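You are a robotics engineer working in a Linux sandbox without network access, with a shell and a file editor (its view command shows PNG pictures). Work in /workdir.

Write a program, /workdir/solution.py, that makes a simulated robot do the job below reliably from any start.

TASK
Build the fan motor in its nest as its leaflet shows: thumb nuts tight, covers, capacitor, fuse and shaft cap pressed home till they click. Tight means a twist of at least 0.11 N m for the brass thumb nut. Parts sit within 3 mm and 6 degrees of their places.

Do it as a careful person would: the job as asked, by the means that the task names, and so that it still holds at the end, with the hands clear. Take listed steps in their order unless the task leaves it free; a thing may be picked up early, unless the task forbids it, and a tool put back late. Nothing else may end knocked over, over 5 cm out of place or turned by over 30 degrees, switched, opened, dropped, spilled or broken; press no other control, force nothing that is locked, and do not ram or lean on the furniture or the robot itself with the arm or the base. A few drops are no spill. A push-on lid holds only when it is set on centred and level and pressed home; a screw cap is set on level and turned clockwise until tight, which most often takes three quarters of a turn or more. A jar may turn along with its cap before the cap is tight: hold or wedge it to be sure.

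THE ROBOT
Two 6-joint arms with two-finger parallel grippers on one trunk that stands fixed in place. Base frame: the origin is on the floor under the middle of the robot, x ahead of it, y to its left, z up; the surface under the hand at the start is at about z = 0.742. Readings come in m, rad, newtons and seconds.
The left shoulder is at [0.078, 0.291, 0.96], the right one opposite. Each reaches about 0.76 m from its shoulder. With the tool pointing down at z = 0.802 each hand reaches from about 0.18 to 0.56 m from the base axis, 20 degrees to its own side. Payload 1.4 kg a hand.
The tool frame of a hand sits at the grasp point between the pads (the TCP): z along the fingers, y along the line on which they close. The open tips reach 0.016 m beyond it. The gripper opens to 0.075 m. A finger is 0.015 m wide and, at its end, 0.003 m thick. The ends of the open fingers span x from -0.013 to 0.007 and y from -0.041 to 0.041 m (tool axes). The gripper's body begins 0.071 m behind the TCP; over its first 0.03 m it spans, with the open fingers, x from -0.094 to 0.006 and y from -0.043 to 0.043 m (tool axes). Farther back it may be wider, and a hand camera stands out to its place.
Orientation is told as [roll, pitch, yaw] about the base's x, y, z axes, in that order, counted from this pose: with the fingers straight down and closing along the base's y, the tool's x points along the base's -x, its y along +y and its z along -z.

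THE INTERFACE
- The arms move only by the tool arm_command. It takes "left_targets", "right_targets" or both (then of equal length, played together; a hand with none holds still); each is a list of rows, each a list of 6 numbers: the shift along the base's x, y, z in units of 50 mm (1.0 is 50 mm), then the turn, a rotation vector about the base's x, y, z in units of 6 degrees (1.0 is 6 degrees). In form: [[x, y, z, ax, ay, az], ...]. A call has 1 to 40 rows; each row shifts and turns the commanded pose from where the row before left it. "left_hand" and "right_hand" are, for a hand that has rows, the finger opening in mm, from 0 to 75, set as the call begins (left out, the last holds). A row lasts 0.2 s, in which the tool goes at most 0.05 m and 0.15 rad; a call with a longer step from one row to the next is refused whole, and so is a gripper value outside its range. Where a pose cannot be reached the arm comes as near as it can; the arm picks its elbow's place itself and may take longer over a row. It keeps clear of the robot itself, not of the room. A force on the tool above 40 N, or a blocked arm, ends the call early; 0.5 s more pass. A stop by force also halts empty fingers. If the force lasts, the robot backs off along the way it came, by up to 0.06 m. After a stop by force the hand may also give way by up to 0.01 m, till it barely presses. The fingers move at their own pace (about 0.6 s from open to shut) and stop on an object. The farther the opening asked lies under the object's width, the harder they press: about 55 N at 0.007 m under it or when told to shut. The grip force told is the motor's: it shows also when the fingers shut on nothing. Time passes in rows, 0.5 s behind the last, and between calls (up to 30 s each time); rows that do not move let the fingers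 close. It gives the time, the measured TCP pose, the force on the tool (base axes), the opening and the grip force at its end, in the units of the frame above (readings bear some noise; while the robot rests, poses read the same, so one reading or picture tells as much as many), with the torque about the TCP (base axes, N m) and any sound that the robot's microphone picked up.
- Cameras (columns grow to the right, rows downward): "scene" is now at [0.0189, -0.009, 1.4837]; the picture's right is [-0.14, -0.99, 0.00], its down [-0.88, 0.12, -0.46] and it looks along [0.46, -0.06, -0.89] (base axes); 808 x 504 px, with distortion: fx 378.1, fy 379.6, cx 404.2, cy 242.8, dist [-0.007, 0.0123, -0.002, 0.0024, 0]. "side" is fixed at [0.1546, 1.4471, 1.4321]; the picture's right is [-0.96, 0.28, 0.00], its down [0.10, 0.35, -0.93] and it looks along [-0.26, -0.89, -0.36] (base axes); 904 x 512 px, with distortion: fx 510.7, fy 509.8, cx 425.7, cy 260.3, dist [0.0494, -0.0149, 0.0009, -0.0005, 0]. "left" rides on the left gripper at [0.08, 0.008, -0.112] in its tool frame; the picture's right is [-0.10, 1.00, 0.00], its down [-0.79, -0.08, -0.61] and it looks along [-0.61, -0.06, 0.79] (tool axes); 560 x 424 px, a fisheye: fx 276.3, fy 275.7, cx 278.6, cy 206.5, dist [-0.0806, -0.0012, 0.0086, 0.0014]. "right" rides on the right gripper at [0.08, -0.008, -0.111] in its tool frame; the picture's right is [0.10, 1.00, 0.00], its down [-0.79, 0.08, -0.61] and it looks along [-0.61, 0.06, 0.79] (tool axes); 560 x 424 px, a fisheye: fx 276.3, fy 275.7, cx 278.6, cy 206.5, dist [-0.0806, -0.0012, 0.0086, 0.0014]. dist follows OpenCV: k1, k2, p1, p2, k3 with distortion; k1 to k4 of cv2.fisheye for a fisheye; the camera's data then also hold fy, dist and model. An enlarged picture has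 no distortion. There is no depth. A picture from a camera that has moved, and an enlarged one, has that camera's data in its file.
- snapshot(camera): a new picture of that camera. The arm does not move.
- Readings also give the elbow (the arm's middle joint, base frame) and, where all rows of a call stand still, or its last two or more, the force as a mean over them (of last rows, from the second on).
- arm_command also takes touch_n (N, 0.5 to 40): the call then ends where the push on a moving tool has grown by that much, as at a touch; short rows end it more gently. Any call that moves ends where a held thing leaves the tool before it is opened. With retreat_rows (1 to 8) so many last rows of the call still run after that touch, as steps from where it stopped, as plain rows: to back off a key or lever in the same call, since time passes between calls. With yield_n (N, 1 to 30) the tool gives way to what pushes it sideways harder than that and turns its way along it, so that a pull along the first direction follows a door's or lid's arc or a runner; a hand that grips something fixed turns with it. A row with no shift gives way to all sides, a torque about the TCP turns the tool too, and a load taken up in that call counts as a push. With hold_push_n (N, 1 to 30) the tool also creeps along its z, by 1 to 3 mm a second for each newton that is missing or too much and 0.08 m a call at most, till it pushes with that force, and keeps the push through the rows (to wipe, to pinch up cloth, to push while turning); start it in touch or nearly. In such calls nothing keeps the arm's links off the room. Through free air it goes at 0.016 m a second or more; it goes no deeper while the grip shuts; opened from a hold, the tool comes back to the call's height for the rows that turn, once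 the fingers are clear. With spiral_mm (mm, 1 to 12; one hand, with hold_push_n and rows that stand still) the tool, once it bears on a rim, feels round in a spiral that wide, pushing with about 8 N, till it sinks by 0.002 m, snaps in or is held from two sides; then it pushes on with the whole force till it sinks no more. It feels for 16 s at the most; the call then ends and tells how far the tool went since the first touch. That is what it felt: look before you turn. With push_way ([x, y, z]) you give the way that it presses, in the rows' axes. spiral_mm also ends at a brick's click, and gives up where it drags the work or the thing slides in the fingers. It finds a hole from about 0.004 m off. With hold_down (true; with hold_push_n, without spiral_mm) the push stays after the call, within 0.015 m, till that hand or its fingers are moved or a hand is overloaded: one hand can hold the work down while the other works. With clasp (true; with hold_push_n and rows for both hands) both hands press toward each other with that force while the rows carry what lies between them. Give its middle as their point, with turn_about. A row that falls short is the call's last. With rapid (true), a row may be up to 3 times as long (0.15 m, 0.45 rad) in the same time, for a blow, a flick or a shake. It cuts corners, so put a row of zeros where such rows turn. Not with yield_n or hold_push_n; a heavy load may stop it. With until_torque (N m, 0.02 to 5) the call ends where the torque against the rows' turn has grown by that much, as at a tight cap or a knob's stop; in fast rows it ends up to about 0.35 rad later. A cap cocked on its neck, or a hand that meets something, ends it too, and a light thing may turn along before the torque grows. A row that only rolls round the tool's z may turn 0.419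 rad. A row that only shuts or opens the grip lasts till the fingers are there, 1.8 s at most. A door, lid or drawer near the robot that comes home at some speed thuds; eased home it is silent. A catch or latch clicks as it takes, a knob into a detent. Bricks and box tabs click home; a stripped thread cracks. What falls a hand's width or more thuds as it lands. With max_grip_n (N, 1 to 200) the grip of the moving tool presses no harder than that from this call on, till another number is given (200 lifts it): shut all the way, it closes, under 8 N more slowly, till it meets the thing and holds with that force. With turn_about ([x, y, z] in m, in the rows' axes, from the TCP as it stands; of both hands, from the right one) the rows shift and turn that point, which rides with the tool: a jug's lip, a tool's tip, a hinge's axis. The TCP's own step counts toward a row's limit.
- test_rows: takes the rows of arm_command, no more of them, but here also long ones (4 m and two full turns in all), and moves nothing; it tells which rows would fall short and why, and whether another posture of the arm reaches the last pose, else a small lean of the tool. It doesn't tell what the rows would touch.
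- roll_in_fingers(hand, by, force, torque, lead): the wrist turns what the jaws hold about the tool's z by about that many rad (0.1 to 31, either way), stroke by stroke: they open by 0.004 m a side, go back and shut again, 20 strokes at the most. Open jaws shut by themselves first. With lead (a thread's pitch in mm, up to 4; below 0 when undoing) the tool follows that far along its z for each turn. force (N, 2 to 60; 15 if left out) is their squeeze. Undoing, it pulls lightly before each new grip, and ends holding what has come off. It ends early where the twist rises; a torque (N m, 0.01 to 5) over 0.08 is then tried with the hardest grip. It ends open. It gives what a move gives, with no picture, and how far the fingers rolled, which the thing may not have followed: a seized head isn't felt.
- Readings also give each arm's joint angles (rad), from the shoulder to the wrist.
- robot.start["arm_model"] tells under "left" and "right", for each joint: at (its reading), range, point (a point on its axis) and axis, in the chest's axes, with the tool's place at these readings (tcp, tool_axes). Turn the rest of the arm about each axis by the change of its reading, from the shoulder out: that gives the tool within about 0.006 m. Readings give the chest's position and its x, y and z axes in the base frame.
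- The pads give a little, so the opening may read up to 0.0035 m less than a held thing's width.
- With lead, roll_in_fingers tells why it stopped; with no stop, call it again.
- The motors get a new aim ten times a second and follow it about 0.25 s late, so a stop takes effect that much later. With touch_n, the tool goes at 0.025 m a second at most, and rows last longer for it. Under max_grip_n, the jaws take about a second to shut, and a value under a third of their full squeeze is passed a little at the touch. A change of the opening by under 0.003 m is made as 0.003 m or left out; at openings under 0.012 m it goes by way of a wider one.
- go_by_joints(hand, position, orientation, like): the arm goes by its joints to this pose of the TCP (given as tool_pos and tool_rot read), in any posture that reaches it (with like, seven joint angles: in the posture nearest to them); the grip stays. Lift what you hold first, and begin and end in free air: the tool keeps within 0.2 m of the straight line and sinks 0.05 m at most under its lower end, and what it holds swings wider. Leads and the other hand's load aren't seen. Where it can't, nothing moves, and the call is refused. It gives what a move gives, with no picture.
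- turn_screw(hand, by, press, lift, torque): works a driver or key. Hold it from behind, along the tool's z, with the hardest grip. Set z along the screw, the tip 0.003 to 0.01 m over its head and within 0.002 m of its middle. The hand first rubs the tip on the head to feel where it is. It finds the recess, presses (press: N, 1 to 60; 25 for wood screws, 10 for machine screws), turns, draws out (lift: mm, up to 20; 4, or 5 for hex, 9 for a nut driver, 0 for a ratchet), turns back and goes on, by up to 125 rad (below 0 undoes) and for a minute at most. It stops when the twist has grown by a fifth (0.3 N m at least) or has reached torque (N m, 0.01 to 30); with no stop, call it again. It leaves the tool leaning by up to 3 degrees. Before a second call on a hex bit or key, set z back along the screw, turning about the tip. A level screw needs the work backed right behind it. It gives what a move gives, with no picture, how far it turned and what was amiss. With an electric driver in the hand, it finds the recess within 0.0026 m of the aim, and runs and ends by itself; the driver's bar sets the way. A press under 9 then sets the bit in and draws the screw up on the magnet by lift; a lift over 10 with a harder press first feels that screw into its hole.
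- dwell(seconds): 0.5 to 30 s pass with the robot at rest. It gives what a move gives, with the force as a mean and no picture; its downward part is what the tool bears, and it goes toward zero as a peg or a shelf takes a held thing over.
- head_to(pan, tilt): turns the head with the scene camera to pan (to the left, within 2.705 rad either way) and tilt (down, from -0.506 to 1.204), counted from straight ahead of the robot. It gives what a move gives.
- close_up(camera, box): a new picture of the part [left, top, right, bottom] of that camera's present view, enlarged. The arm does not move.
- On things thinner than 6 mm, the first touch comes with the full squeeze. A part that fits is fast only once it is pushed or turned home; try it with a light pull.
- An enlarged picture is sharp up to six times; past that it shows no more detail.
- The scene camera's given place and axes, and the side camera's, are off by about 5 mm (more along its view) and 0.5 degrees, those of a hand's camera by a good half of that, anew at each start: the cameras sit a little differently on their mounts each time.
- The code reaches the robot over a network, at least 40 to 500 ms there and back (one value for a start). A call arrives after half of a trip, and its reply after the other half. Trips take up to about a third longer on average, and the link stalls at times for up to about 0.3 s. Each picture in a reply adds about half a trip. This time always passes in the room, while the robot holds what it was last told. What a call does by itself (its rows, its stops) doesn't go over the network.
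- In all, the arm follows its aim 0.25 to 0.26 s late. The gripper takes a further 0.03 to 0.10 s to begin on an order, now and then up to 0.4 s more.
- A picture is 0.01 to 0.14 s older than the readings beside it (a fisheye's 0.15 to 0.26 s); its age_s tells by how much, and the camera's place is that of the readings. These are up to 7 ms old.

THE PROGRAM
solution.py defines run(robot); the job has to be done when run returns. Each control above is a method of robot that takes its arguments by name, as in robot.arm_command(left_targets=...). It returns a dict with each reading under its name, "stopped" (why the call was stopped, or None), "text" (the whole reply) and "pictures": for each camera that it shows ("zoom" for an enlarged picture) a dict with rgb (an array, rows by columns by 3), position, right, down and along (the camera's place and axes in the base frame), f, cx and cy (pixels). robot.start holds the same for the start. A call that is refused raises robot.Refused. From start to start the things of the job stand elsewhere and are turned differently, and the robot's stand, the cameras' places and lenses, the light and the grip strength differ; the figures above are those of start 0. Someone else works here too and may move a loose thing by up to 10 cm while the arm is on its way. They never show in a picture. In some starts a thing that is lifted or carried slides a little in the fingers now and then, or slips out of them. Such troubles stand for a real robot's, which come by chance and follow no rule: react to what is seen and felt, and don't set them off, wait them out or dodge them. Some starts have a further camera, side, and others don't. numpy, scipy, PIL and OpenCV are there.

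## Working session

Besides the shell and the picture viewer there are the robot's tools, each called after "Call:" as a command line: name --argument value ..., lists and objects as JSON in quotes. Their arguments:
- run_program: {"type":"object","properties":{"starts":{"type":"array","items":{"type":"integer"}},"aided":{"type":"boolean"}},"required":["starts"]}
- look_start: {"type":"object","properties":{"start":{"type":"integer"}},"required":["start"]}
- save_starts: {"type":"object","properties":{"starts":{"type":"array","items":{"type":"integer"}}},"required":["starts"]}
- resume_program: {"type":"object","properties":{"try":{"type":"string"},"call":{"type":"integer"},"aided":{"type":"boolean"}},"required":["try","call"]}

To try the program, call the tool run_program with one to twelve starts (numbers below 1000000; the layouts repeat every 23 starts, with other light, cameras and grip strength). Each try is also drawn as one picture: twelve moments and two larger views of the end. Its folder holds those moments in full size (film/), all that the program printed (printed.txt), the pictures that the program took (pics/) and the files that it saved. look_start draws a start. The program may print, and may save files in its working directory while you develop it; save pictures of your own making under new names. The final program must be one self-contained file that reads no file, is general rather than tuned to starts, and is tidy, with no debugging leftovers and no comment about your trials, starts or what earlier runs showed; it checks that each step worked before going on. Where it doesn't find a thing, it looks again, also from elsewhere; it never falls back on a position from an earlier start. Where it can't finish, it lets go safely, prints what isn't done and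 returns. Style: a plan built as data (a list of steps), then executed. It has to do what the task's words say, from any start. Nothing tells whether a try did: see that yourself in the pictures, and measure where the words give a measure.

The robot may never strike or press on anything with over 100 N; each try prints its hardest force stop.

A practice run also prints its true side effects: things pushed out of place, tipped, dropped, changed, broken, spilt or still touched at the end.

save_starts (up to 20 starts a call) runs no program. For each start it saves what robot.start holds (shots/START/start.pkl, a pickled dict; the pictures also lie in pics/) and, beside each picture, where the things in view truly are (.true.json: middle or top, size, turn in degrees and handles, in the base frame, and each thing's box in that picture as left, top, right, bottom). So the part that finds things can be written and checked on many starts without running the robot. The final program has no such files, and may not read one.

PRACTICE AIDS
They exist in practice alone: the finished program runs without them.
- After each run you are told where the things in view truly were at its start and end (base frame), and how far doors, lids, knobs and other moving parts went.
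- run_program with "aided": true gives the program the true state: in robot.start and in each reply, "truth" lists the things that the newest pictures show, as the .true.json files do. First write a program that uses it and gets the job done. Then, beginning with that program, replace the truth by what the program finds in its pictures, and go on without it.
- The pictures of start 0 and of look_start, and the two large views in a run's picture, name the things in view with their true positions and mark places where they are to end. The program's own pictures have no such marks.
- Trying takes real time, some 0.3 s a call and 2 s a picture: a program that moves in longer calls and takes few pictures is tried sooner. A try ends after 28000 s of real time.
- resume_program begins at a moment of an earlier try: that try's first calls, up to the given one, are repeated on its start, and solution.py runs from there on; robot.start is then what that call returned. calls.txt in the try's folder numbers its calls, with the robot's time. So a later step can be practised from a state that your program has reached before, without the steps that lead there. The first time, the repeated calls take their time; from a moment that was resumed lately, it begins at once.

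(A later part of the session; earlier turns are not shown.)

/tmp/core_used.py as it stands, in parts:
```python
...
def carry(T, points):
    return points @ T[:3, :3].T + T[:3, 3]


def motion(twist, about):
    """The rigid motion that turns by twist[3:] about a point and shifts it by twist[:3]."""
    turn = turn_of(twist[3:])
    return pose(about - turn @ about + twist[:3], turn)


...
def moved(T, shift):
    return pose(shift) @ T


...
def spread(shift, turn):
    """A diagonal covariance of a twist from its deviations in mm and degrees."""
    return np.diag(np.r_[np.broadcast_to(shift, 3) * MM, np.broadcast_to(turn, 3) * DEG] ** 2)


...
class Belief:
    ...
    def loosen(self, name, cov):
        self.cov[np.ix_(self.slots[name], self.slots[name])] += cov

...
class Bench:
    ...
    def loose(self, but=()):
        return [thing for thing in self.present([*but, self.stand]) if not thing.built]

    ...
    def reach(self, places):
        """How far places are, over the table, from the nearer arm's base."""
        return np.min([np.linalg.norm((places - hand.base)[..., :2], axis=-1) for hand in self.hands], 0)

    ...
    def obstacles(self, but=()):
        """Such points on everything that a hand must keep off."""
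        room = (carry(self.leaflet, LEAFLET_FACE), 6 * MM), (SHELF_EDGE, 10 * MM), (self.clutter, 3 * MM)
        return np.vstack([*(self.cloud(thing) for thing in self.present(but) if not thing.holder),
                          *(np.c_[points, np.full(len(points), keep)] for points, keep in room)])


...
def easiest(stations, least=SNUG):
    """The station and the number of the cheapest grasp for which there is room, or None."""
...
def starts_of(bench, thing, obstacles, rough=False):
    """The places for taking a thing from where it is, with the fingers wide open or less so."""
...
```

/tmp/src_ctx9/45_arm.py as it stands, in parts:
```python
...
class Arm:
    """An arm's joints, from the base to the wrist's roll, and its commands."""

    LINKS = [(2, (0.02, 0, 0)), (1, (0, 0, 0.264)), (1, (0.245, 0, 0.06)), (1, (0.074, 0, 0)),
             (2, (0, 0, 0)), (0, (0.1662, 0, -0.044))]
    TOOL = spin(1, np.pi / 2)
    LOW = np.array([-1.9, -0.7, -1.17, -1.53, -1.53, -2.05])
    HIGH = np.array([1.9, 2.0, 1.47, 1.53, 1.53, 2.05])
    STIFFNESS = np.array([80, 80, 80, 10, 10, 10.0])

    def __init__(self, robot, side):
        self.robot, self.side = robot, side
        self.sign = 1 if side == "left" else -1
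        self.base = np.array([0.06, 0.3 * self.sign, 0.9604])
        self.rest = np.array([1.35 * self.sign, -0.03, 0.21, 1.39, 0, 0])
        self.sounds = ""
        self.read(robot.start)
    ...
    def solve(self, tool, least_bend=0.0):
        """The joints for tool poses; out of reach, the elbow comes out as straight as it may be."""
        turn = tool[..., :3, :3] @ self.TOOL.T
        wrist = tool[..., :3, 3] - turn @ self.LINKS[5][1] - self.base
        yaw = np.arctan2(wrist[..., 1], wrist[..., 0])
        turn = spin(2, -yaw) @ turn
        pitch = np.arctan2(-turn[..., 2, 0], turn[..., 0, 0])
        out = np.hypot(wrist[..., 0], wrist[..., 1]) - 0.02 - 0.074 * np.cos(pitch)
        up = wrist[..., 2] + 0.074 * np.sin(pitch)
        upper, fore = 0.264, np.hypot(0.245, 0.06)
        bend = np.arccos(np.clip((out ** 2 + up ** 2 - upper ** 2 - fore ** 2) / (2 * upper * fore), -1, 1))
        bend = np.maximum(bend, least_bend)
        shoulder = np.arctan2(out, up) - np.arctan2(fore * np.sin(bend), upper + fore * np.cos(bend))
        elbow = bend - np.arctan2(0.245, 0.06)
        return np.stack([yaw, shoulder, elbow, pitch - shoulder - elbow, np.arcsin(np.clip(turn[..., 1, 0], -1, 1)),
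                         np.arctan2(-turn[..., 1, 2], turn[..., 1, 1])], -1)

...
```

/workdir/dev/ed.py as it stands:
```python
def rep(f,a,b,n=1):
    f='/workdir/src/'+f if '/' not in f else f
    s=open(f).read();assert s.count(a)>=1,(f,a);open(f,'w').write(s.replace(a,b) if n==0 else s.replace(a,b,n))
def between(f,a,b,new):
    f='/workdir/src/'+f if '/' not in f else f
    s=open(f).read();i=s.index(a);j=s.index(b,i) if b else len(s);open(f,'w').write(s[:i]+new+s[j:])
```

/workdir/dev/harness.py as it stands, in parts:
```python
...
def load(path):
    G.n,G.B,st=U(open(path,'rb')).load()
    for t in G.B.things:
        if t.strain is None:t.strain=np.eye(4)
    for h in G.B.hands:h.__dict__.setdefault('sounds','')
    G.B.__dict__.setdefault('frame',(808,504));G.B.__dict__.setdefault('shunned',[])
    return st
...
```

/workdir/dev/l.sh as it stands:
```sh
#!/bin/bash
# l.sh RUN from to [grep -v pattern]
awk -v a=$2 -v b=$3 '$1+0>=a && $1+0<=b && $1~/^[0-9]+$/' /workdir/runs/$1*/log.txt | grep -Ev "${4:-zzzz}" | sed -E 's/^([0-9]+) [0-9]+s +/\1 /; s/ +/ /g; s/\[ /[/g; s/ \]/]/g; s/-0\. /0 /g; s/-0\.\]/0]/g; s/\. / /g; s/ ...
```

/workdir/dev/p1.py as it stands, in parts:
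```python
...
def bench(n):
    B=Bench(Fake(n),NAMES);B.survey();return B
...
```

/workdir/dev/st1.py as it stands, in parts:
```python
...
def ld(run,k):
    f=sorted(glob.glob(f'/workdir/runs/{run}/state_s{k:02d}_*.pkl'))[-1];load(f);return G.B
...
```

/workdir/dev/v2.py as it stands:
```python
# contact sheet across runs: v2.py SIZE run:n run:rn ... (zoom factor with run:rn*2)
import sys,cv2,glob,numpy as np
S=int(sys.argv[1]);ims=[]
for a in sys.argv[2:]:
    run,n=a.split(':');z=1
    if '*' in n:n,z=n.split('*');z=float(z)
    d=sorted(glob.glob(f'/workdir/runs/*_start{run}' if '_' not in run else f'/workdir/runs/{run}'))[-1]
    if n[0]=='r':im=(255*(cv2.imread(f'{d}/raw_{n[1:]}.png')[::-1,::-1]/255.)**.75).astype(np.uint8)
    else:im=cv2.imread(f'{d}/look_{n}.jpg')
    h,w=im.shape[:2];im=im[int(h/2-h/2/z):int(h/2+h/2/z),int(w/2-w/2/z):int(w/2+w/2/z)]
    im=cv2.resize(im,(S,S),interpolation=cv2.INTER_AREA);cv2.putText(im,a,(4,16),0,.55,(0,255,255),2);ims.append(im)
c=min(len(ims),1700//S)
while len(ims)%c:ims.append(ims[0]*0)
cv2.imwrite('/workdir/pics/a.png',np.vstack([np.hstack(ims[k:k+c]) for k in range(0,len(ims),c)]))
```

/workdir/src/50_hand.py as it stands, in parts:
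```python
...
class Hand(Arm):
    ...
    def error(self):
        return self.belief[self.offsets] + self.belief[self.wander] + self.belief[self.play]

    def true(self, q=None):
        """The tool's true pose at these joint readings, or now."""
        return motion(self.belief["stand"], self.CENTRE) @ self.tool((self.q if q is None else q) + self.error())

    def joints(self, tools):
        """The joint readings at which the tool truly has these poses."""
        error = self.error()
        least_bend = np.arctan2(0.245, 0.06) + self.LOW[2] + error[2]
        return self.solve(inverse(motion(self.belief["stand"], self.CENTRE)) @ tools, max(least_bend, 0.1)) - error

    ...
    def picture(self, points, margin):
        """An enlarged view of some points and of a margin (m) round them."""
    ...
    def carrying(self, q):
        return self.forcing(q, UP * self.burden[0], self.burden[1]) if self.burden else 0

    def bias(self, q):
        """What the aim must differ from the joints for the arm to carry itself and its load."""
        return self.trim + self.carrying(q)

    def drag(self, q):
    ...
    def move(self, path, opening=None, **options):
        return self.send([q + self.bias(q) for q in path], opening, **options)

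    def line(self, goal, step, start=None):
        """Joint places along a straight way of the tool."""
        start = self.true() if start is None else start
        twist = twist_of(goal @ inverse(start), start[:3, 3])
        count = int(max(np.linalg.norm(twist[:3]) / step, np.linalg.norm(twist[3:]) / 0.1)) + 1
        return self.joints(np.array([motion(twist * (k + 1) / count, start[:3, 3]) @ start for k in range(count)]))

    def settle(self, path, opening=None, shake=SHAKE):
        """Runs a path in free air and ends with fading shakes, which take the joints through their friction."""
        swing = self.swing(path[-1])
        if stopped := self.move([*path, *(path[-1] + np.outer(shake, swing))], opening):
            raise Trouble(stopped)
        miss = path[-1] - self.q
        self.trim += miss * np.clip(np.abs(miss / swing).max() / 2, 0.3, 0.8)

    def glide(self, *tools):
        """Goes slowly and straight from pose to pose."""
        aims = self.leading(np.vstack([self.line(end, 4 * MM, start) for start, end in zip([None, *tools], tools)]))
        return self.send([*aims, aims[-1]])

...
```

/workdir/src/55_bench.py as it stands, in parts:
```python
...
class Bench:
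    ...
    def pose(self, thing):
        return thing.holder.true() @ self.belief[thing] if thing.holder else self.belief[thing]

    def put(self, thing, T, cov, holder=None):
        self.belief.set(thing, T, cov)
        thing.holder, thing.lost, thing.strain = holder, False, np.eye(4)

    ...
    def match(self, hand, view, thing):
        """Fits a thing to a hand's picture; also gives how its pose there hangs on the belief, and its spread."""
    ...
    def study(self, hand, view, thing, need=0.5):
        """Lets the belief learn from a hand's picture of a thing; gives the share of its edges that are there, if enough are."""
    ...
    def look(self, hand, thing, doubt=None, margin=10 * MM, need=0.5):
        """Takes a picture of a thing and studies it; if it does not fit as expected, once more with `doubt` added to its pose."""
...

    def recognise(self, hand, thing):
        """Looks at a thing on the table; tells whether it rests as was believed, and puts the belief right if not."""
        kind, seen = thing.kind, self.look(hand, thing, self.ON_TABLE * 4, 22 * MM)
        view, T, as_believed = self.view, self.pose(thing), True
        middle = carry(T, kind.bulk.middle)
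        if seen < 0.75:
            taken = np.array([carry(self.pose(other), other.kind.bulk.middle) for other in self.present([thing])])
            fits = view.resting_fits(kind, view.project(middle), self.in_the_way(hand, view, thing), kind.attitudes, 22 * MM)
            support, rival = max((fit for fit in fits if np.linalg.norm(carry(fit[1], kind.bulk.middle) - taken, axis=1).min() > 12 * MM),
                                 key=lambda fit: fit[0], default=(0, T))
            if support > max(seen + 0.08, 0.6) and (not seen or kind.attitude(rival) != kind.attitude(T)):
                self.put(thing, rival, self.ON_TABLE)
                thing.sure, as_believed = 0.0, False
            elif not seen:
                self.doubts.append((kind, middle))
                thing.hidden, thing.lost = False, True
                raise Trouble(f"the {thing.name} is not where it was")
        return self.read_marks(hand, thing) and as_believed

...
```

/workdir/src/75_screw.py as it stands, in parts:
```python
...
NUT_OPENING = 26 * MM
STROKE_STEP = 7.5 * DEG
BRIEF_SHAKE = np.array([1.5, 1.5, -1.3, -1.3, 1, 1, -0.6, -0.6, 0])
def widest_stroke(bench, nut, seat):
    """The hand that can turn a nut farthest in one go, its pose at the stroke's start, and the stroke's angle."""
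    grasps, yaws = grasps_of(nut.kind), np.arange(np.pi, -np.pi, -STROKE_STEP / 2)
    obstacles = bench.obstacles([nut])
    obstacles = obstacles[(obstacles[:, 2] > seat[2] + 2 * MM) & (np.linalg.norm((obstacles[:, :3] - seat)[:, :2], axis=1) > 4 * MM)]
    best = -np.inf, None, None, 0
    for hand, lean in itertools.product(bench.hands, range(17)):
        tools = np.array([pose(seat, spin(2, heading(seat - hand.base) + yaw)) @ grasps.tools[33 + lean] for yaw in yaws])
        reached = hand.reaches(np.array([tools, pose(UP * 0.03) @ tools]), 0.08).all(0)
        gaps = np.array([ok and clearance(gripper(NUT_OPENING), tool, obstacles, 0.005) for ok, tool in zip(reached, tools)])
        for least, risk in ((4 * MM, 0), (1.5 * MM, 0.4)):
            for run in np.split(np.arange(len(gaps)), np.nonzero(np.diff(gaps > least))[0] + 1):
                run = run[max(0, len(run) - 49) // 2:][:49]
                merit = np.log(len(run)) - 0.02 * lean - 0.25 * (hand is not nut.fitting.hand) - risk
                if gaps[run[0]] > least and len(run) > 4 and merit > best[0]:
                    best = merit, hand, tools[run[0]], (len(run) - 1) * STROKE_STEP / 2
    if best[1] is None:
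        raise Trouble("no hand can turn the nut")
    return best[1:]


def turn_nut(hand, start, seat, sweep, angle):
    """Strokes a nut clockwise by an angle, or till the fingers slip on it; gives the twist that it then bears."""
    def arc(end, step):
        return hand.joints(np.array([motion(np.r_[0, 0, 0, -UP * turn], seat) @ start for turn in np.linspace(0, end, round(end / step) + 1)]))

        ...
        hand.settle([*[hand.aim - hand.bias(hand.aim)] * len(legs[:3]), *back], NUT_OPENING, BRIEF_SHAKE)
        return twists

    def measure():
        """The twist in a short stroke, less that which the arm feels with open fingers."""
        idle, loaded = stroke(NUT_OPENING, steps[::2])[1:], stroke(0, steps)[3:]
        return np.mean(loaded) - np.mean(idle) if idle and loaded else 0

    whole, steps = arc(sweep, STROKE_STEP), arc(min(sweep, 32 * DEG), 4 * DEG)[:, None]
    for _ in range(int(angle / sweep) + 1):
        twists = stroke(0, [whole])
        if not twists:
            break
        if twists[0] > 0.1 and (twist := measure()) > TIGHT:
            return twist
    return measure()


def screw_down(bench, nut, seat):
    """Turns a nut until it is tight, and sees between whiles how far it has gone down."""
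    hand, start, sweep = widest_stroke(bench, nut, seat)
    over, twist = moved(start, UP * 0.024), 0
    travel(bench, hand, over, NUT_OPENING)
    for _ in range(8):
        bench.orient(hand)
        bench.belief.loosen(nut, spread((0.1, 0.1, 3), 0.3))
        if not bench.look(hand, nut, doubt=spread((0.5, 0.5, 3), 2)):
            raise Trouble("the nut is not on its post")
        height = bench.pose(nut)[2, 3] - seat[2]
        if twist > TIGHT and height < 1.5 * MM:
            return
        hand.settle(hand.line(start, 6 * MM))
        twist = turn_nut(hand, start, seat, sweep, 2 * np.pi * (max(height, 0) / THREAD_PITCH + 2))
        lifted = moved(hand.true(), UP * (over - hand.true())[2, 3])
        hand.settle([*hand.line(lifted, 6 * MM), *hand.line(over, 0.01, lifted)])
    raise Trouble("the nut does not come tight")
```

```bash
cd /workdir; python - <<'E'
import sys;sys.path.insert(0,'dev')
from ed import *
f='src/50_hand.py'
rep(f,'''    def bias(self, q):
        """What the aim must differ from the joints for the arm to carry itself and its load."""
        return self.trim + self.carrying(q)
''','''    def gearing(self, q):
        """How the trim acts on the joints. Its third part stretches the arm, by the same length at any bend of the elbow."""
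        rates = np.eye(6)
        rates[1:4, 2] = np.array([-0.5, 1, -0.5]) / max(np.sin((q[2] - self.STRAIGHT) / 2), 0.1)
        return rates

    def bias(self, q):
        """What the aim must differ from the joints for the arm to carry itself and its load."""
        return self.gearing(q) @ self.trim + self.carrying(q)

    def pressed(self):
        """Whether something pushes the tool aside or holds it up."""
        return np.linalg.norm(self.wrench[:2]) > 5 or self.wrench[2] > 2.5
''')
rep(f,'''        miss = path[-1] - self.q
        self.trim += miss * np.clip(np.abs(miss / swing).max() / 2, 0.3, 0.8)
''','''        if not self.pressed():
            miss = path[-1] - self.q
            share = np.clip(np.abs(miss / swing).max() / 2, 0.3, 0.8)
            self.trim = np.clip(self.trim + share * np.linalg.solve(self.gearing(self.q), miss), -0.016, 0.016)
''')
rep(f,"least_bend = np.arctan2(0.245, 0.06) + self.LOW[2] + error[2]","least_bend = self.LOW[2] + error[2] - self.STRAIGHT")
f='src/45_arm.py'
rep(f,"    STIFFNESS = np","    STRAIGHT = -np.arctan2(0.245, 0.06)\n    STIFFNESS = np")
rep(f,"elbow = bend - np.arctan2(0.245, 0.06)","elbow = bend + self.STRAIGHT")
f='src/55_bench.py'
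rep(f,'''    def recognise(self, hand, thing):''','''    def choose(self, hand, thing, poses, cov, need=0.5):
        """Takes a picture of a thing that may have any of some poses, and studies it from the one that fits best."""
        view = self.view = hand.picture(np.vstack([carry(T, thing.kind.corners) for T in poses]), 10 * MM)
        supports = []
        for T in poses:
            self.put(thing, T, cov)
            supports.append(self.match(hand, view, thing)[0].support)
        self.put(thing, poses[np.argmax(supports)], cov)
        return self.study(hand, view, thing, need)

    def recognise(self, hand, thing):''')
f='src/75_screw.py'
rep(f,'''        for least, risk in ((4 * MM, 0), (1.5 * MM, 0.4)):
            for run in np.split(np.arange(len(gaps)), np.nonzero(np.diff(gaps > least))[0] + 1):
''','''        bent = hand.joints(tools)[:, 2] > -0.55
        for fit, risk in (((gaps > 4 * MM) & bent, 0), (gaps > 4 * MM, 0.35), (gaps > 1.5 * MM, 0.75)):
            for run in np.split(np.arange(len(fit)), np.nonzero(np.diff(fit))[0] + 1):
''')
rep(f,"if gaps[run[0]] > least and len(run) > 4","if fit[run[0]] and len(run) > 4")
between(f,"    def arc(end, step):","    def measure():",'''    def arc(end, step, rise=0):
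        turns = np.linspace(0, end, round(end / step) + 1)
        return hand.joints(np.array([motion(np.r_[UP * rise, -UP * turn], seat) @ start for turn in turns]))

    def ready():
        """Brings the open fingers to the stroke's start, from above if they are caught; tells whether they got there."""
        for _ in range(4):
            if np.linalg.norm((hand.true() - start)[:3, 3]) < 4 * MM:
                return True
            if hand.pressed():
                hand.glide(moved(hand.true(), UP * 12 * MM), moved(start, UP * 12 * MM))
            hand.settle(hand.line(start, 6 * MM))
        return False

    def stroke(opening, legs):
        """Turns leg by leg, opens and goes back a little higher; gives the twist after each leg for which the hold was good."""
        twists = []
        if ready():
            for leg in legs:
                if hand.move(leg, opening) or abs(hand.width - max(opening, 17 * MM)) > 2 * MM:
                    break
                twists.append(hand.wrench[5])
            k = np.abs(whole - hand.q).sum(1).argmin()
            hand.settle([*[whole[k]] * len(legs[:3]), *raised[k::-1], whole[0]], NUT_OPENING, BRIEF_SHAKE)
        return twists

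''')
rep(f,"    whole, steps = arc(sweep, STROKE_STEP), arc(min(sweep, 32 * DEG), 4 * DEG)[:, None]\n",
"    whole, raised = arc(sweep, STROKE_STEP), arc(sweep, STROKE_STEP, min(sweep * 5, 7) * MM)\n    steps = arc(min(sweep, 32 * DEG), 4 * DEG)[:, None]\n")
rep(f,'''        bench.belief.loosen(nut, spread((0.1, 0.1, 3), 0.3))
        if not bench.look(hand, nut, doubt=spread((0.5, 0.5, 3), 2)):
''','''        if not bench.choose(hand, nut, [pose(seat + UP * rise * MM) for rise in (0, 3, 6)], spread((0.7, 0.7, 1.5), 1)):
''')
E
grep -n "whole\[k\]\] \* len" src/75_screw.py; bash dev/l.sh 038_start120 318 382 "nudge|glide|travel" | cut -c1-120 | head -50
```

```text
59:            hand.settle([*[whole[k]] * len(legs[:3]), *raised[k::-1], whole[0]], NUT_OPENING, BRIEF_SHAKE)
318 see nest ok sup 0.82 n561 d [-1.3 -0.3 -1.6] [0.1 0.1 -0.1] 
319 see rotor ok sup 0.66 n156 d [-0.2 -0.1 -0.5] [0 -0.5 0] at [0.9 0.4 93.4] tilt [-0.1 -0.7] yaw 105.0
319 see spacer ok sup 0.85 n57 d [0.3 0.1 0.2] [0.1 0 0] at [-0.2 0 35.6] tilt [0.1 0.2] yaw 120.0
323 r lower.rub 25 at [-0.1 -1.8 17.3] tilt [0.1 0.3] yaw 105.2 F [-0.4 0 1.5] w7.5 g55 
324 r do.let_go 2 tcp [389 -290.1 842.5] F [0.4 0 1.3] w7.5 g55 
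325 r let_go.grip 2 tcp [388.9 -290.3 842.5] F [0.3 -0.6 0.2] w14.5 g0 
327 r inspect.settle 16 tcp [390.3 -290.3 868] F [-0.3 1 1.4] w14.5 g0 
328 see nest ok sup 0.80 n512 d [-0.2 0.4 -0.8] [0 0.3 0] 
329 see rotor ok sup 0.87 n197 d [-1.4 -0.2 2] [0 0.1 0] at [0.2 -1 15.8] tilt [0 0] yaw 105.0
329 ==== STEP 17 set the spacer in
337 PLAN spacer right pitch 16>16 final True cost 3.7 open 30 goal at [0 0 70] tilt [0 0] yaw -0.0
339 see spacer NO sup 0.38 n215 d [-1.8 0.2 8.1] [-1.3 -1.1 -0.8] at [146.8 -64.3 -0.1] tilt [0.2 -0.4] yaw 89.9
339 see spacer NO sup 0.41 n217 d [-2 0.3 8.3] [-1.4 -1 -2.3] at [146.8 -64.3 -0.1] tilt [0.2 -0.4] yaw 89.9
339 PRINT Trouble: the spacer is not where it was
340 r clear_hands.park 13 tcp [114 -526.8 994] F [-0.5 0.5 -0.9] w30.4 g0 
344 SURVEY lost ['spacer']
346 PLAN spacer right pitch 24>24 final True cost 3.6 open 30 goal at [0 0 70] tilt [0 0] yaw -0.0
348 see spacer NO sup 0.35 n151 d [-0.6 -3.7 5.8] [-0.6 -1.6 0.7] at [157.2 -130.3 -0.3] tilt [-0.1 -0.2] yaw 89.9
348 see spacer NO sup 0.39 n146 d [-1.7 -3.8 6.8] [0.5 -2.3 3.4] at [157.2 -130.3 -0.3] tilt [-0.1 -0.2] yaw 89.9
348 PRINT Trouble: the spacer is not where it was
349 r clear_hands.park 19 tcp [114.1 -525.6 995.6] F [-0.2 0.9 -1.1] w30.4 g0 
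353 SURVEY lost ['spacer']
355 PLAN spacer right pitch -20>-20 final True cost 6.5 open 30 goal at [0 0 70] tilt [0 0] yaw -0.0
357 see spacer ok sup 0.80 n213 d [3.5 -2.7 4.9] [-0.2 0 0] at [94.5 -209.3 1.1] tilt [0.1 0.3] yaw 89.9
358 r approach.settle 16 tcp [201.6 -385.4 795.8] F [0.9 -0.4 -0.3] w30.4 g0 
359 see spacer ok sup 0.78 n213 d [-0.5 -0.4 3.4] [0 0 0] at [94.6 -209.3 1.1] tilt [0.1 0.3] yaw 89.9
365 r take.grip 2 tcp [190 -385.2 762.9] F [-0.8 -0.2 0.1] w14.5 g55 
366 r take.settle 20 at [94.9 -209.3 36.1] tilt [0 0.4] yaw 89.7 F [0 0.2 -0.8] w14.5 g55 
367 see spacer ok sup 0.74 n238 d [0.6 0.1 5.2] [-0.5 1.9 0] at [94.8 -208.4 39] tilt [-0.5 2.7] yaw 89.7
367 PLAN spacer right pitch -20>-17 final True cost 2.8 open 21 goal at [0 0 70] tilt [0 0] yaw 0.0
369 see nest ok sup 0.81 n494 d [-1.5 0.9 -1.7] [0.1 0.5 0] 
370 see spacer ok sup 0.79 n242 d [-0.2 0.7 2.4] [-0.2 -0.1 0] at [0.9 -0.9 163.4] tilt [-0.2 -0.3] yaw 0.1
370 see rotor ok sup 0.80 n86 d [0.8 0.7 2.7] [-1 -0.2 0.1] at [0.7 -0.4 14.2] tilt [-0.5 -0.1] yaw 105.0
374 r lower.rub 40 at [0.2 -0.5 73.9] tilt [0.5 -0.1] yaw -0.2 F [-0.4 -0.4 4.2] w14.5 g55 
375 r do.let_go 2 tcp [391.6 -296.4 832.7] F [-0.6 -0.3 0.9] w14.5 g55 
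376 r let_go.grip 2 tcp [391.7 -296.1 832.7] F [-0.3 0.9 0.1] w21.5 g0 
378 r inspect.settle 16 tcp [390.3 -295.8 857.9] F [1 -0.5 -0.3] w21.5 g0 
379 see nest ok sup 0.85 n409 d [-0.1 -0.8 -1] [0.1 0.3 0] 
380 see spacer ok sup 0.81 n194 d [-0.9 1.4 7.6] [5.3 1.9 0] at [-0.9 -0.7 73.6] tilt [5.3 1.9] yaw -0.1
380 PRINT Trouble: the spacer does not sit right
381 r clear_hands.park 16 tcp [115.1 -526.1 995.1] F [0.2 1.3 -1.6] w21.5 g0 
```

```bash
cd /workdir; python - <<'E'
import sys;sys.path.insert(0,'dev')
from ed import *
rep('src/75_screw.py',"""            k = np.abs(whole - hand.q).sum(1).argmin()
            hand.settle([*[whole[k]] * len(legs[:3]), *raised[k::-1], whole[0]], NUT_OPENING, BRIEF_SHAKE)""",
"""            back = raised[np.abs(whole - hand.q).sum(1).argmin()::-1]
            hand.settle([*[hand.aim - hand.bias(hand.aim)] * len(legs[:3]), *back, whole[0]], NUT_OPENING, BRIEF_SHAKE)""")
E
grep -E "SURVEY" runs/038_start120/log.txt | cut -c1-100; bash dev/l.sh 038_start120 329 337 "nudge|glide" | cut -c1-120; python - <<'E'
import cv2,numpy as np
d='/workdir/runs/038_start120/'
a=cv2.imread(d+'survey_6.jpg');print(a.shape);b=cv2.imread(d+'over_6.png')
row=[cv2.resize(cv2.imread(d+f'look_{n}.jpg'),(300,300)) for n in(26,339,348,357,367)]
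top=np.hstack([cv2.resize(x[450:,560:1310],None,fx=1,fy=1)[:,:750] for x in(a,b)])
cv2.imwrite('/workdir/pics/a.png',np.vstack([top,np.hstack(row)]))
E
```

```text
6 7s SURVEY lost ['spacer', 'bush']
31 101s SURVEY lost ['spacer', 'bush']
344 738s SURVEY lost ['spacer']
353 762s SURVEY lost ['spacer']
385 834s SURVEY lost []
415 902s SURVEY lost []
329 see rotor ok sup 0.87 n197 d [-1.4 -0.2 2] [0 0.1 0] at [0.2 -1 15.8] tilt [0 0] yaw 105.0
329 ==== STEP 17 set the spacer in
330 r travel.settle 25 tcp [578.6 -291.9 819.7] F [-0.3 0.5 0.1] w14.5 g0 
332 r travel.settle 31 tcp [310.4 -311.8 874.5] F [0.1 -0.2 -0.2] w14.5 g0 
334 r travel.settle 28 tcp [499.9 -450.9 843.9] F [-0.5 0.5 -0.1] w14.5 g0 
336 r travel.settle 23 tcp [356.7 -485.4 872.2] F [0.6 -0.4 -0.2] w14.5 g0 
337 PLAN spacer right pitch 16>16 final True cost 3.7 open 30 goal at [0 0 70] tilt [0 0] yaw -0.0
(994, 1593, 3)
```

View /workdir/pics/a.png

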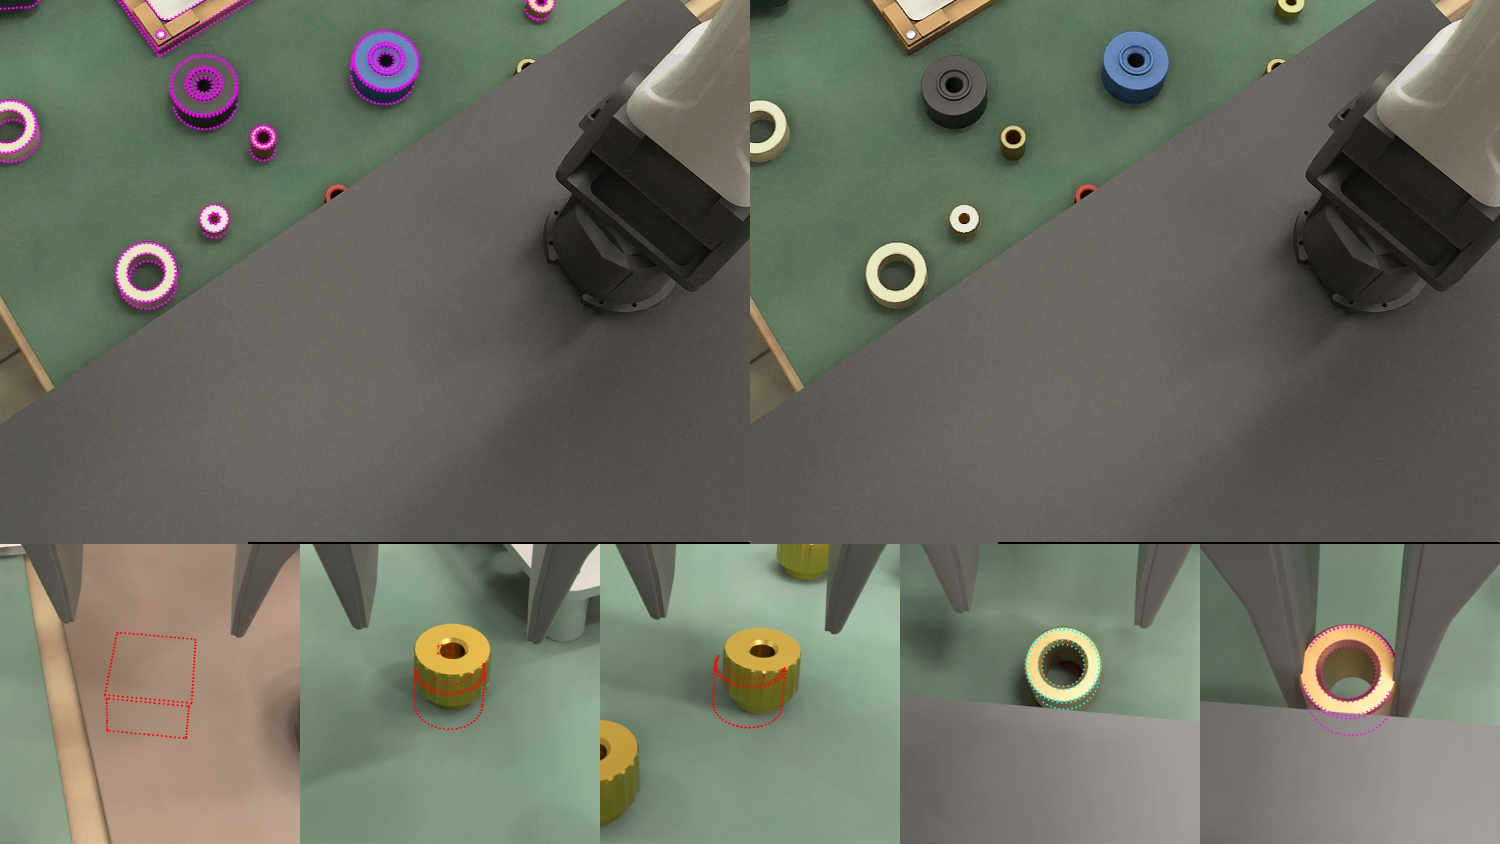

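```bash
cd /workdir; bash dev/l.sh 038_start134 425 456 "nudge" | cut -c1-125 | tail -28; echo; bash dev/l.sh 038_start129 335 372 "nudge|park" | cut -c1-125 | tail -30
```

```text
428 l take.glide 5 tcp [647.5 23.2 784.2] F [2.5 -1.1 0] w35.1 g0 
432 l take.grip 2 tcp [646.7 26.8 783.1] F [-1.3 1.7 2.7] w20.0 g55 
433 l take.settle 20 at [155.4 -13.6 29.7] tilt [0.5 0.5] yaw 80.1 F [2.8 -1.9 -1.3] w20.0 g56 
434 see shield ok sup 0.86 n366 d [0.6 0 6.1] [-0.1 -0.1 1.3] at [155.9 -13 35.8] tilt [0.3 0.4] yaw 81.4
435 l travel.settle 33 at [-105.5 125.1 27.1] tilt [0.1 0.2] yaw 75.3 F [0 0.3 -0.5] w20.0 g55 
436 see shield ok sup 0.85 n374 d [-0.1 0 0.1] [0.1 0 0] at [-105.6 125.1 27.2] tilt [0.1 0.1] yaw 75.3
437 l set_aside.rub 25 at [-109.8 122.2 -0.8] tilt [0.1 0] yaw 75.0 F [0.2 -0.6 0.2] w20.0 g55 
438 l set_aside.let_go 2 tcp [552.7 311.9 776.4] F [1 0.4 -1] w20.0 g55 
439 l let_go.grip 2 tcp [552.8 311.8 776.3] F [-0.4 0.1 0.5] w35.1 g0 
440 l rise.glide 10 tcp [554.5 311.5 811.6] F [-0.9 -0.5 -0.1] w35.1 g0 
440 PLAN rotor left pitch 92>92 final True cost 16.9 open 22 goal at [0 0 14.3] tilt [0 0] yaw 0.0
441 l travel.settle 36 tcp [725.9 35.3 897.6] F [1.2 -1.1 0.2] w22.1 g0 
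442 see rotor ok sup 0.70 n153 d [5.4 1 3.6] [0 -0.1 0.1] at [253.6 74.2 0] tilt [0.2 0.1] yaw 45.1
443 l approach.settle 16 tcp [729.4 35.4 898.3] F [-0.2 -0.7 -0.6] w22.1 g0 
444 see rotor ok sup 0.65 n160 d [0.6 -0.8 0.6] [-0.1 -0.1 0] at [254 74.2 0] tilt [0.2 0.1] yaw 45.1
445 l take.glide 17 tcp [773.4 25.9 885.3] F [-2.7 0.2 1] w22.1 g0 
447 l take.glide 8 tcp [771.1 23.2 867.9] F [-2.1 1.7 2] w22.1 g0 
451 l rise.glide 10 tcp [770.3 21.5 917.6] F [1.5 -1.5 -0.5] w22.1 g0 
451 PRINT Trouble: the fingers do not get down to the rotor
452 l clear_hands.park 37 tcp [106.1 524.6 998] F [-0.5 -1.2 -0.1] w22.1 g0 
456 SURVEY lost []
456 PLAN rotor None
456 PLAN rotor None
456 PLAN rotor None
456 PLAN rotor None
456 PLAN rotor None
456 PRINT Trouble: no grasp brings the rotor to its place

335 see nest ok sup 0.74 n367 d [-0.8 -0.3 -1.9] [0 0.2 0] 
336 see stator ok sup 0.77 n273 d [-1.1 0.4 0.1] [0.1 0.6 0.1] at [-0.4 -1 37.9] tilt [0.1 0.6] yaw -179.9
336 ==== STEP 16 set the rotor in
336 PLAN rotor right pitch 31>34 final False cost 14.8 open 22 goal at [-97.1 -117.5 22.4] tilt [-56.3 10.5] yaw -131.3
339 r travel.settle 49 tcp [724.5 -84.7 784.3] F [2.3 -0.2 -0.1] w21.7 g0 
340 see rotor ok sup 0.71 n179 d [-7.4 -0.3 1] [1.2 0.2 -1.5] at [150.3 157.7 24.7] tilt [-57.2 3.5] yaw -2.3
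341 r approach.settle 16 tcp [717.8 -86.3 784.7] F [0.2 -0.4 -0.3] w21.7 g0 
342 see rotor ok sup 0.69 n187 d [-0.7 1.1 -0.3] [0.2 0.1 0] at [150 157.5 24.7] tilt [-57.2 3.5] yaw -1.8
343 r take.glide 14 tcp [745.1 -66.5 789.6] F [-1.8 -0.7 1.2] w21.7 g0 
347 r take.glide 6 tcp [749.9 -67.5 786.8] F [-1.6 -0.4 1.4] w21.6 g0 
351 r rise.glide 10 tcp [747.7 -67.4 813.6] F [2.9 0.4 -1.4] w21.7 g0 
351 PRINT Trouble: the fingers do not get down to the rotor
356 SURVEY lost []
356 PLAN rotor right pitch 37>38 final False cost 14.3 open 22 goal at [-102.5 -131.9 22.4] tilt [-49.4 29.1] yaw -146.9
358 r travel.settle 48 tcp [724.4 -89.3 791.2] F [-0.2 -0.5 -0.9] w21.7 g0 
359 see rotor ok sup 0.77 n195 d [-1.2 0.9 -0.3] [0.2 0.3 -0.4] at [149.9 156.9 24.7] tilt [-57.2 3.8] yaw -1.6
360 r take.glide 13 tcp [747.9 -67.3 792.6] F [-2.2 -0.9 0.9] w21.7 g0 
364 r take.glide 5 tcp [751 -66.6 788.2] F [-1.2 -0.9 2.6] w21.6 g0 
368 r take.grip 2 tcp [744.2 -71 768.8] F [0.7 -0.8 2.8] w0.0 g37 
369 r take.let_go 2 tcp [747 -71.4 774.3] F [-0.9 0.4 0.4] w0.0 g37 
370 r let_go.grip 2 tcp [748.5 -71.2 777.2] F [-1.3 -1.3 0.2] w8.1 g0 
371 r rise.glide 10 tcp [747.3 -72.4 806] F [-0.5 -0.2 -0.8] w8.1 g0 
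371 PRINT Trouble: the fingers did not close on the rotor
```

```bash
cd /workdir; bash dev/l.sh 038_start134 445 451 | cut -c1-125; bash dev/l.sh 038_start129 347 350 | cut -c1-125;  bash dev/l.sh 038_start129 364 368 | cut -c1-125; python dev/v2.py 400 038_start134:442 038_start134:444 038_start129:342 038_start129:359; cd dev; cat > st3.py <<'E'
from st1 import *
for run in('038_start134','038_start129','038_start127','038_start123'):
    B=ld(run,16);t=[t for t in B.things if t.name=='rotor'][0];T=B.pose(t)
    print(run,'rotor',T[:3,3]*1e3,'axis',np.round(T[:3,2],2).tolist(),'reach %.3f'%B.reach(T[:3,3]),'stand',B.pose(B.stand)[:3,3]*1e3,'nest',B.pose(B.nest)[:3,3]*1e3)
    for ob,nm in((B.obstacles([t]),'all'),(B.obstacles([t,*B.loose()]),'fixed')):
        f=easiest(sum(starts_of(B,t,ob),[]))
        if f:
            s,k=f;X=s.tools[k];g=s.grasps.tools[s.index[k]];print('  ',nm,s.hand.side,'cost %.1f'%s.cost[k],'tcp',X[:3,3]*1e3,'pad in rotor',carry(g,PAD)*1e3,'pitch %.0f roll %.0f'%(np.arctan2(-X[2,0],-X[2,2])/DEG,np.arcsin(X[2,1])/DEG),np.round(s.hand.joints(X),2).tolist())
E
python st3.py
```

```text
445 l take.glide 17 tcp [773.4 25.9 885.3] F [-2.7 0.2 1] w22.1 g0 
446 l home_in.nudge 2 tcp [771.9 22.3 886.7] F [-4 2.6 1.6] w22.1 g0 
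447 l take.glide 8 tcp [771.1 23.2 867.9] F [-2.1 1.7 2] w22.1 g0 
448 l home_in.nudge 2 tcp [770.7 20.7 869.3] F [2.1 -0.1 -0.6] w22.1 g0 
449 l home_in.nudge 2 tcp [771.5 21.7 872.9] F [0.5 -0.9 -1.5] w22.1 g0 
450 l home_in.nudge 2 tcp [772.8 22 888.8] F [0.4 0.5 0.5] w22.1 g0 
451 l rise.glide 10 tcp [770.3 21.5 917.6] F [1.5 -1.5 -0.5] w22.1 g0 
451 PRINT Trouble: the fingers do not get down to the rotor
347 r take.glide 6 tcp [749.9 -67.5 786.8] F [-1.6 -0.4 1.4] w21.6 g0 
348 r home_in.nudge 2 tcp [749.9 -66.9 786.1] F [-0.6 0.6 2.2] w21.5 g0 
349 r home_in.nudge 2 tcp [748.8 -67.6 783.2] F [-0.7 0.4 3] w21.5 g0 
350 r home_in.nudge 2 tcp [748.6 -67 782.4] F [0 -0.7 4.3] w21.5 g0 
364 r take.glide 5 tcp [751 -66.6 788.2] F [-1.2 -0.9 2.6] w21.6 g0 
365 r home_in.nudge 2 tcp [751.5 -67.6 786.3] F [2.7 -0.7 3.2] w21.5 g0 
366 r home_in.nudge 2 tcp [748.1 -73.6 775.7] F [-1.2 0.6 3.3] w21.5 g0 
367 r home_in.nudge 2 tcp [748.1 -73.1 775.6] F [-0.2 -2.1 3.9] w21.5 g0 
368 r take.grip 2 tcp [744.2 -71 768.8] F [0.7 -0.8 2.8] w0.0 g37 
038_start134 rotor [779.   19.9 742. ] axis [-0.0, -0.0, 1.0] reach 0.772 stand [753.8  71.7 741.9] nest [550.7 147.5 742. ]
   fixed left cost 7.7 tcp [769.3  22.4 859.9] pad in rotor [  0.   -0.  119.3] pitch 92 roll 0 [-0.43, 1.59, -1.11, -0.48, 0.2, 0.05]
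038_start129 rotor [757.3 -77.3 766.7] axis [0.02, 1.0, -0.03] reach 0.732 stand [ 429.8 -130.   742. ] nest [590.6  70.2 742. ]
   all right cost 4.5 tcp [750.8 -66.6 770.3] pad in rotor [ 0.   0.  16.9] pitch 31 roll -60 [0.32, 1.41, -0.69, -0.28, 0.27, -1.36]
   fixed right cost 4.5 tcp [750.8 -66.6 770.3] pad in rotor [ 0.   0.  16.9] pitch 31 roll -60 [0.32, 1.41, -0.69, -0.28, 0.27, -1.36]
038_start127 rotor [ 753.4 -159.6  742. ] axis [-0.0, 0.0, 1.0] reach 0.707 stand [ 702.9 -120.2  741.8] nest [542.8 -69.5 742. ]
   all right cost 2.2 tcp [ 744.3 -162.   822.9] pad in rotor [ 0.   0.  77.4] pitch 64 roll -0 [0.18, 1.3, -0.8, 0.0, 0.09, -0.04]
   fixed right cost 2.2 tcp [ 744.3 -162.   822.9] pad in rotor [ 0.   0.  77.4] pitch 64 roll -0 [0.18, 1.3, -0.8, 0.0, 0.09, -0.04]
038_start123 rotor [ 610.6 -262.9  765. ] axis [-0.43, 0.9, -0.01] reach 0.552 stand [ 625.5 -286.7  741.9] nest [533. -68. 742.]
   all right cost 0.6 tcp [ 587.  -224.5  788.6] pad in rotor [-15.4   0.   44.5] pitch 22 roll -1 [0.11, 1.09, -0.63, 0.79, 0.11, -0.33]
   fixed right cost 0.6 tcp [ 587.  -224.5  788.6] pad in rotor [-15.4   0.   44.5] pitch 22 roll -1 [0.11, 1.09, -0.63, 0.79, 0.11, -0.33]
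```

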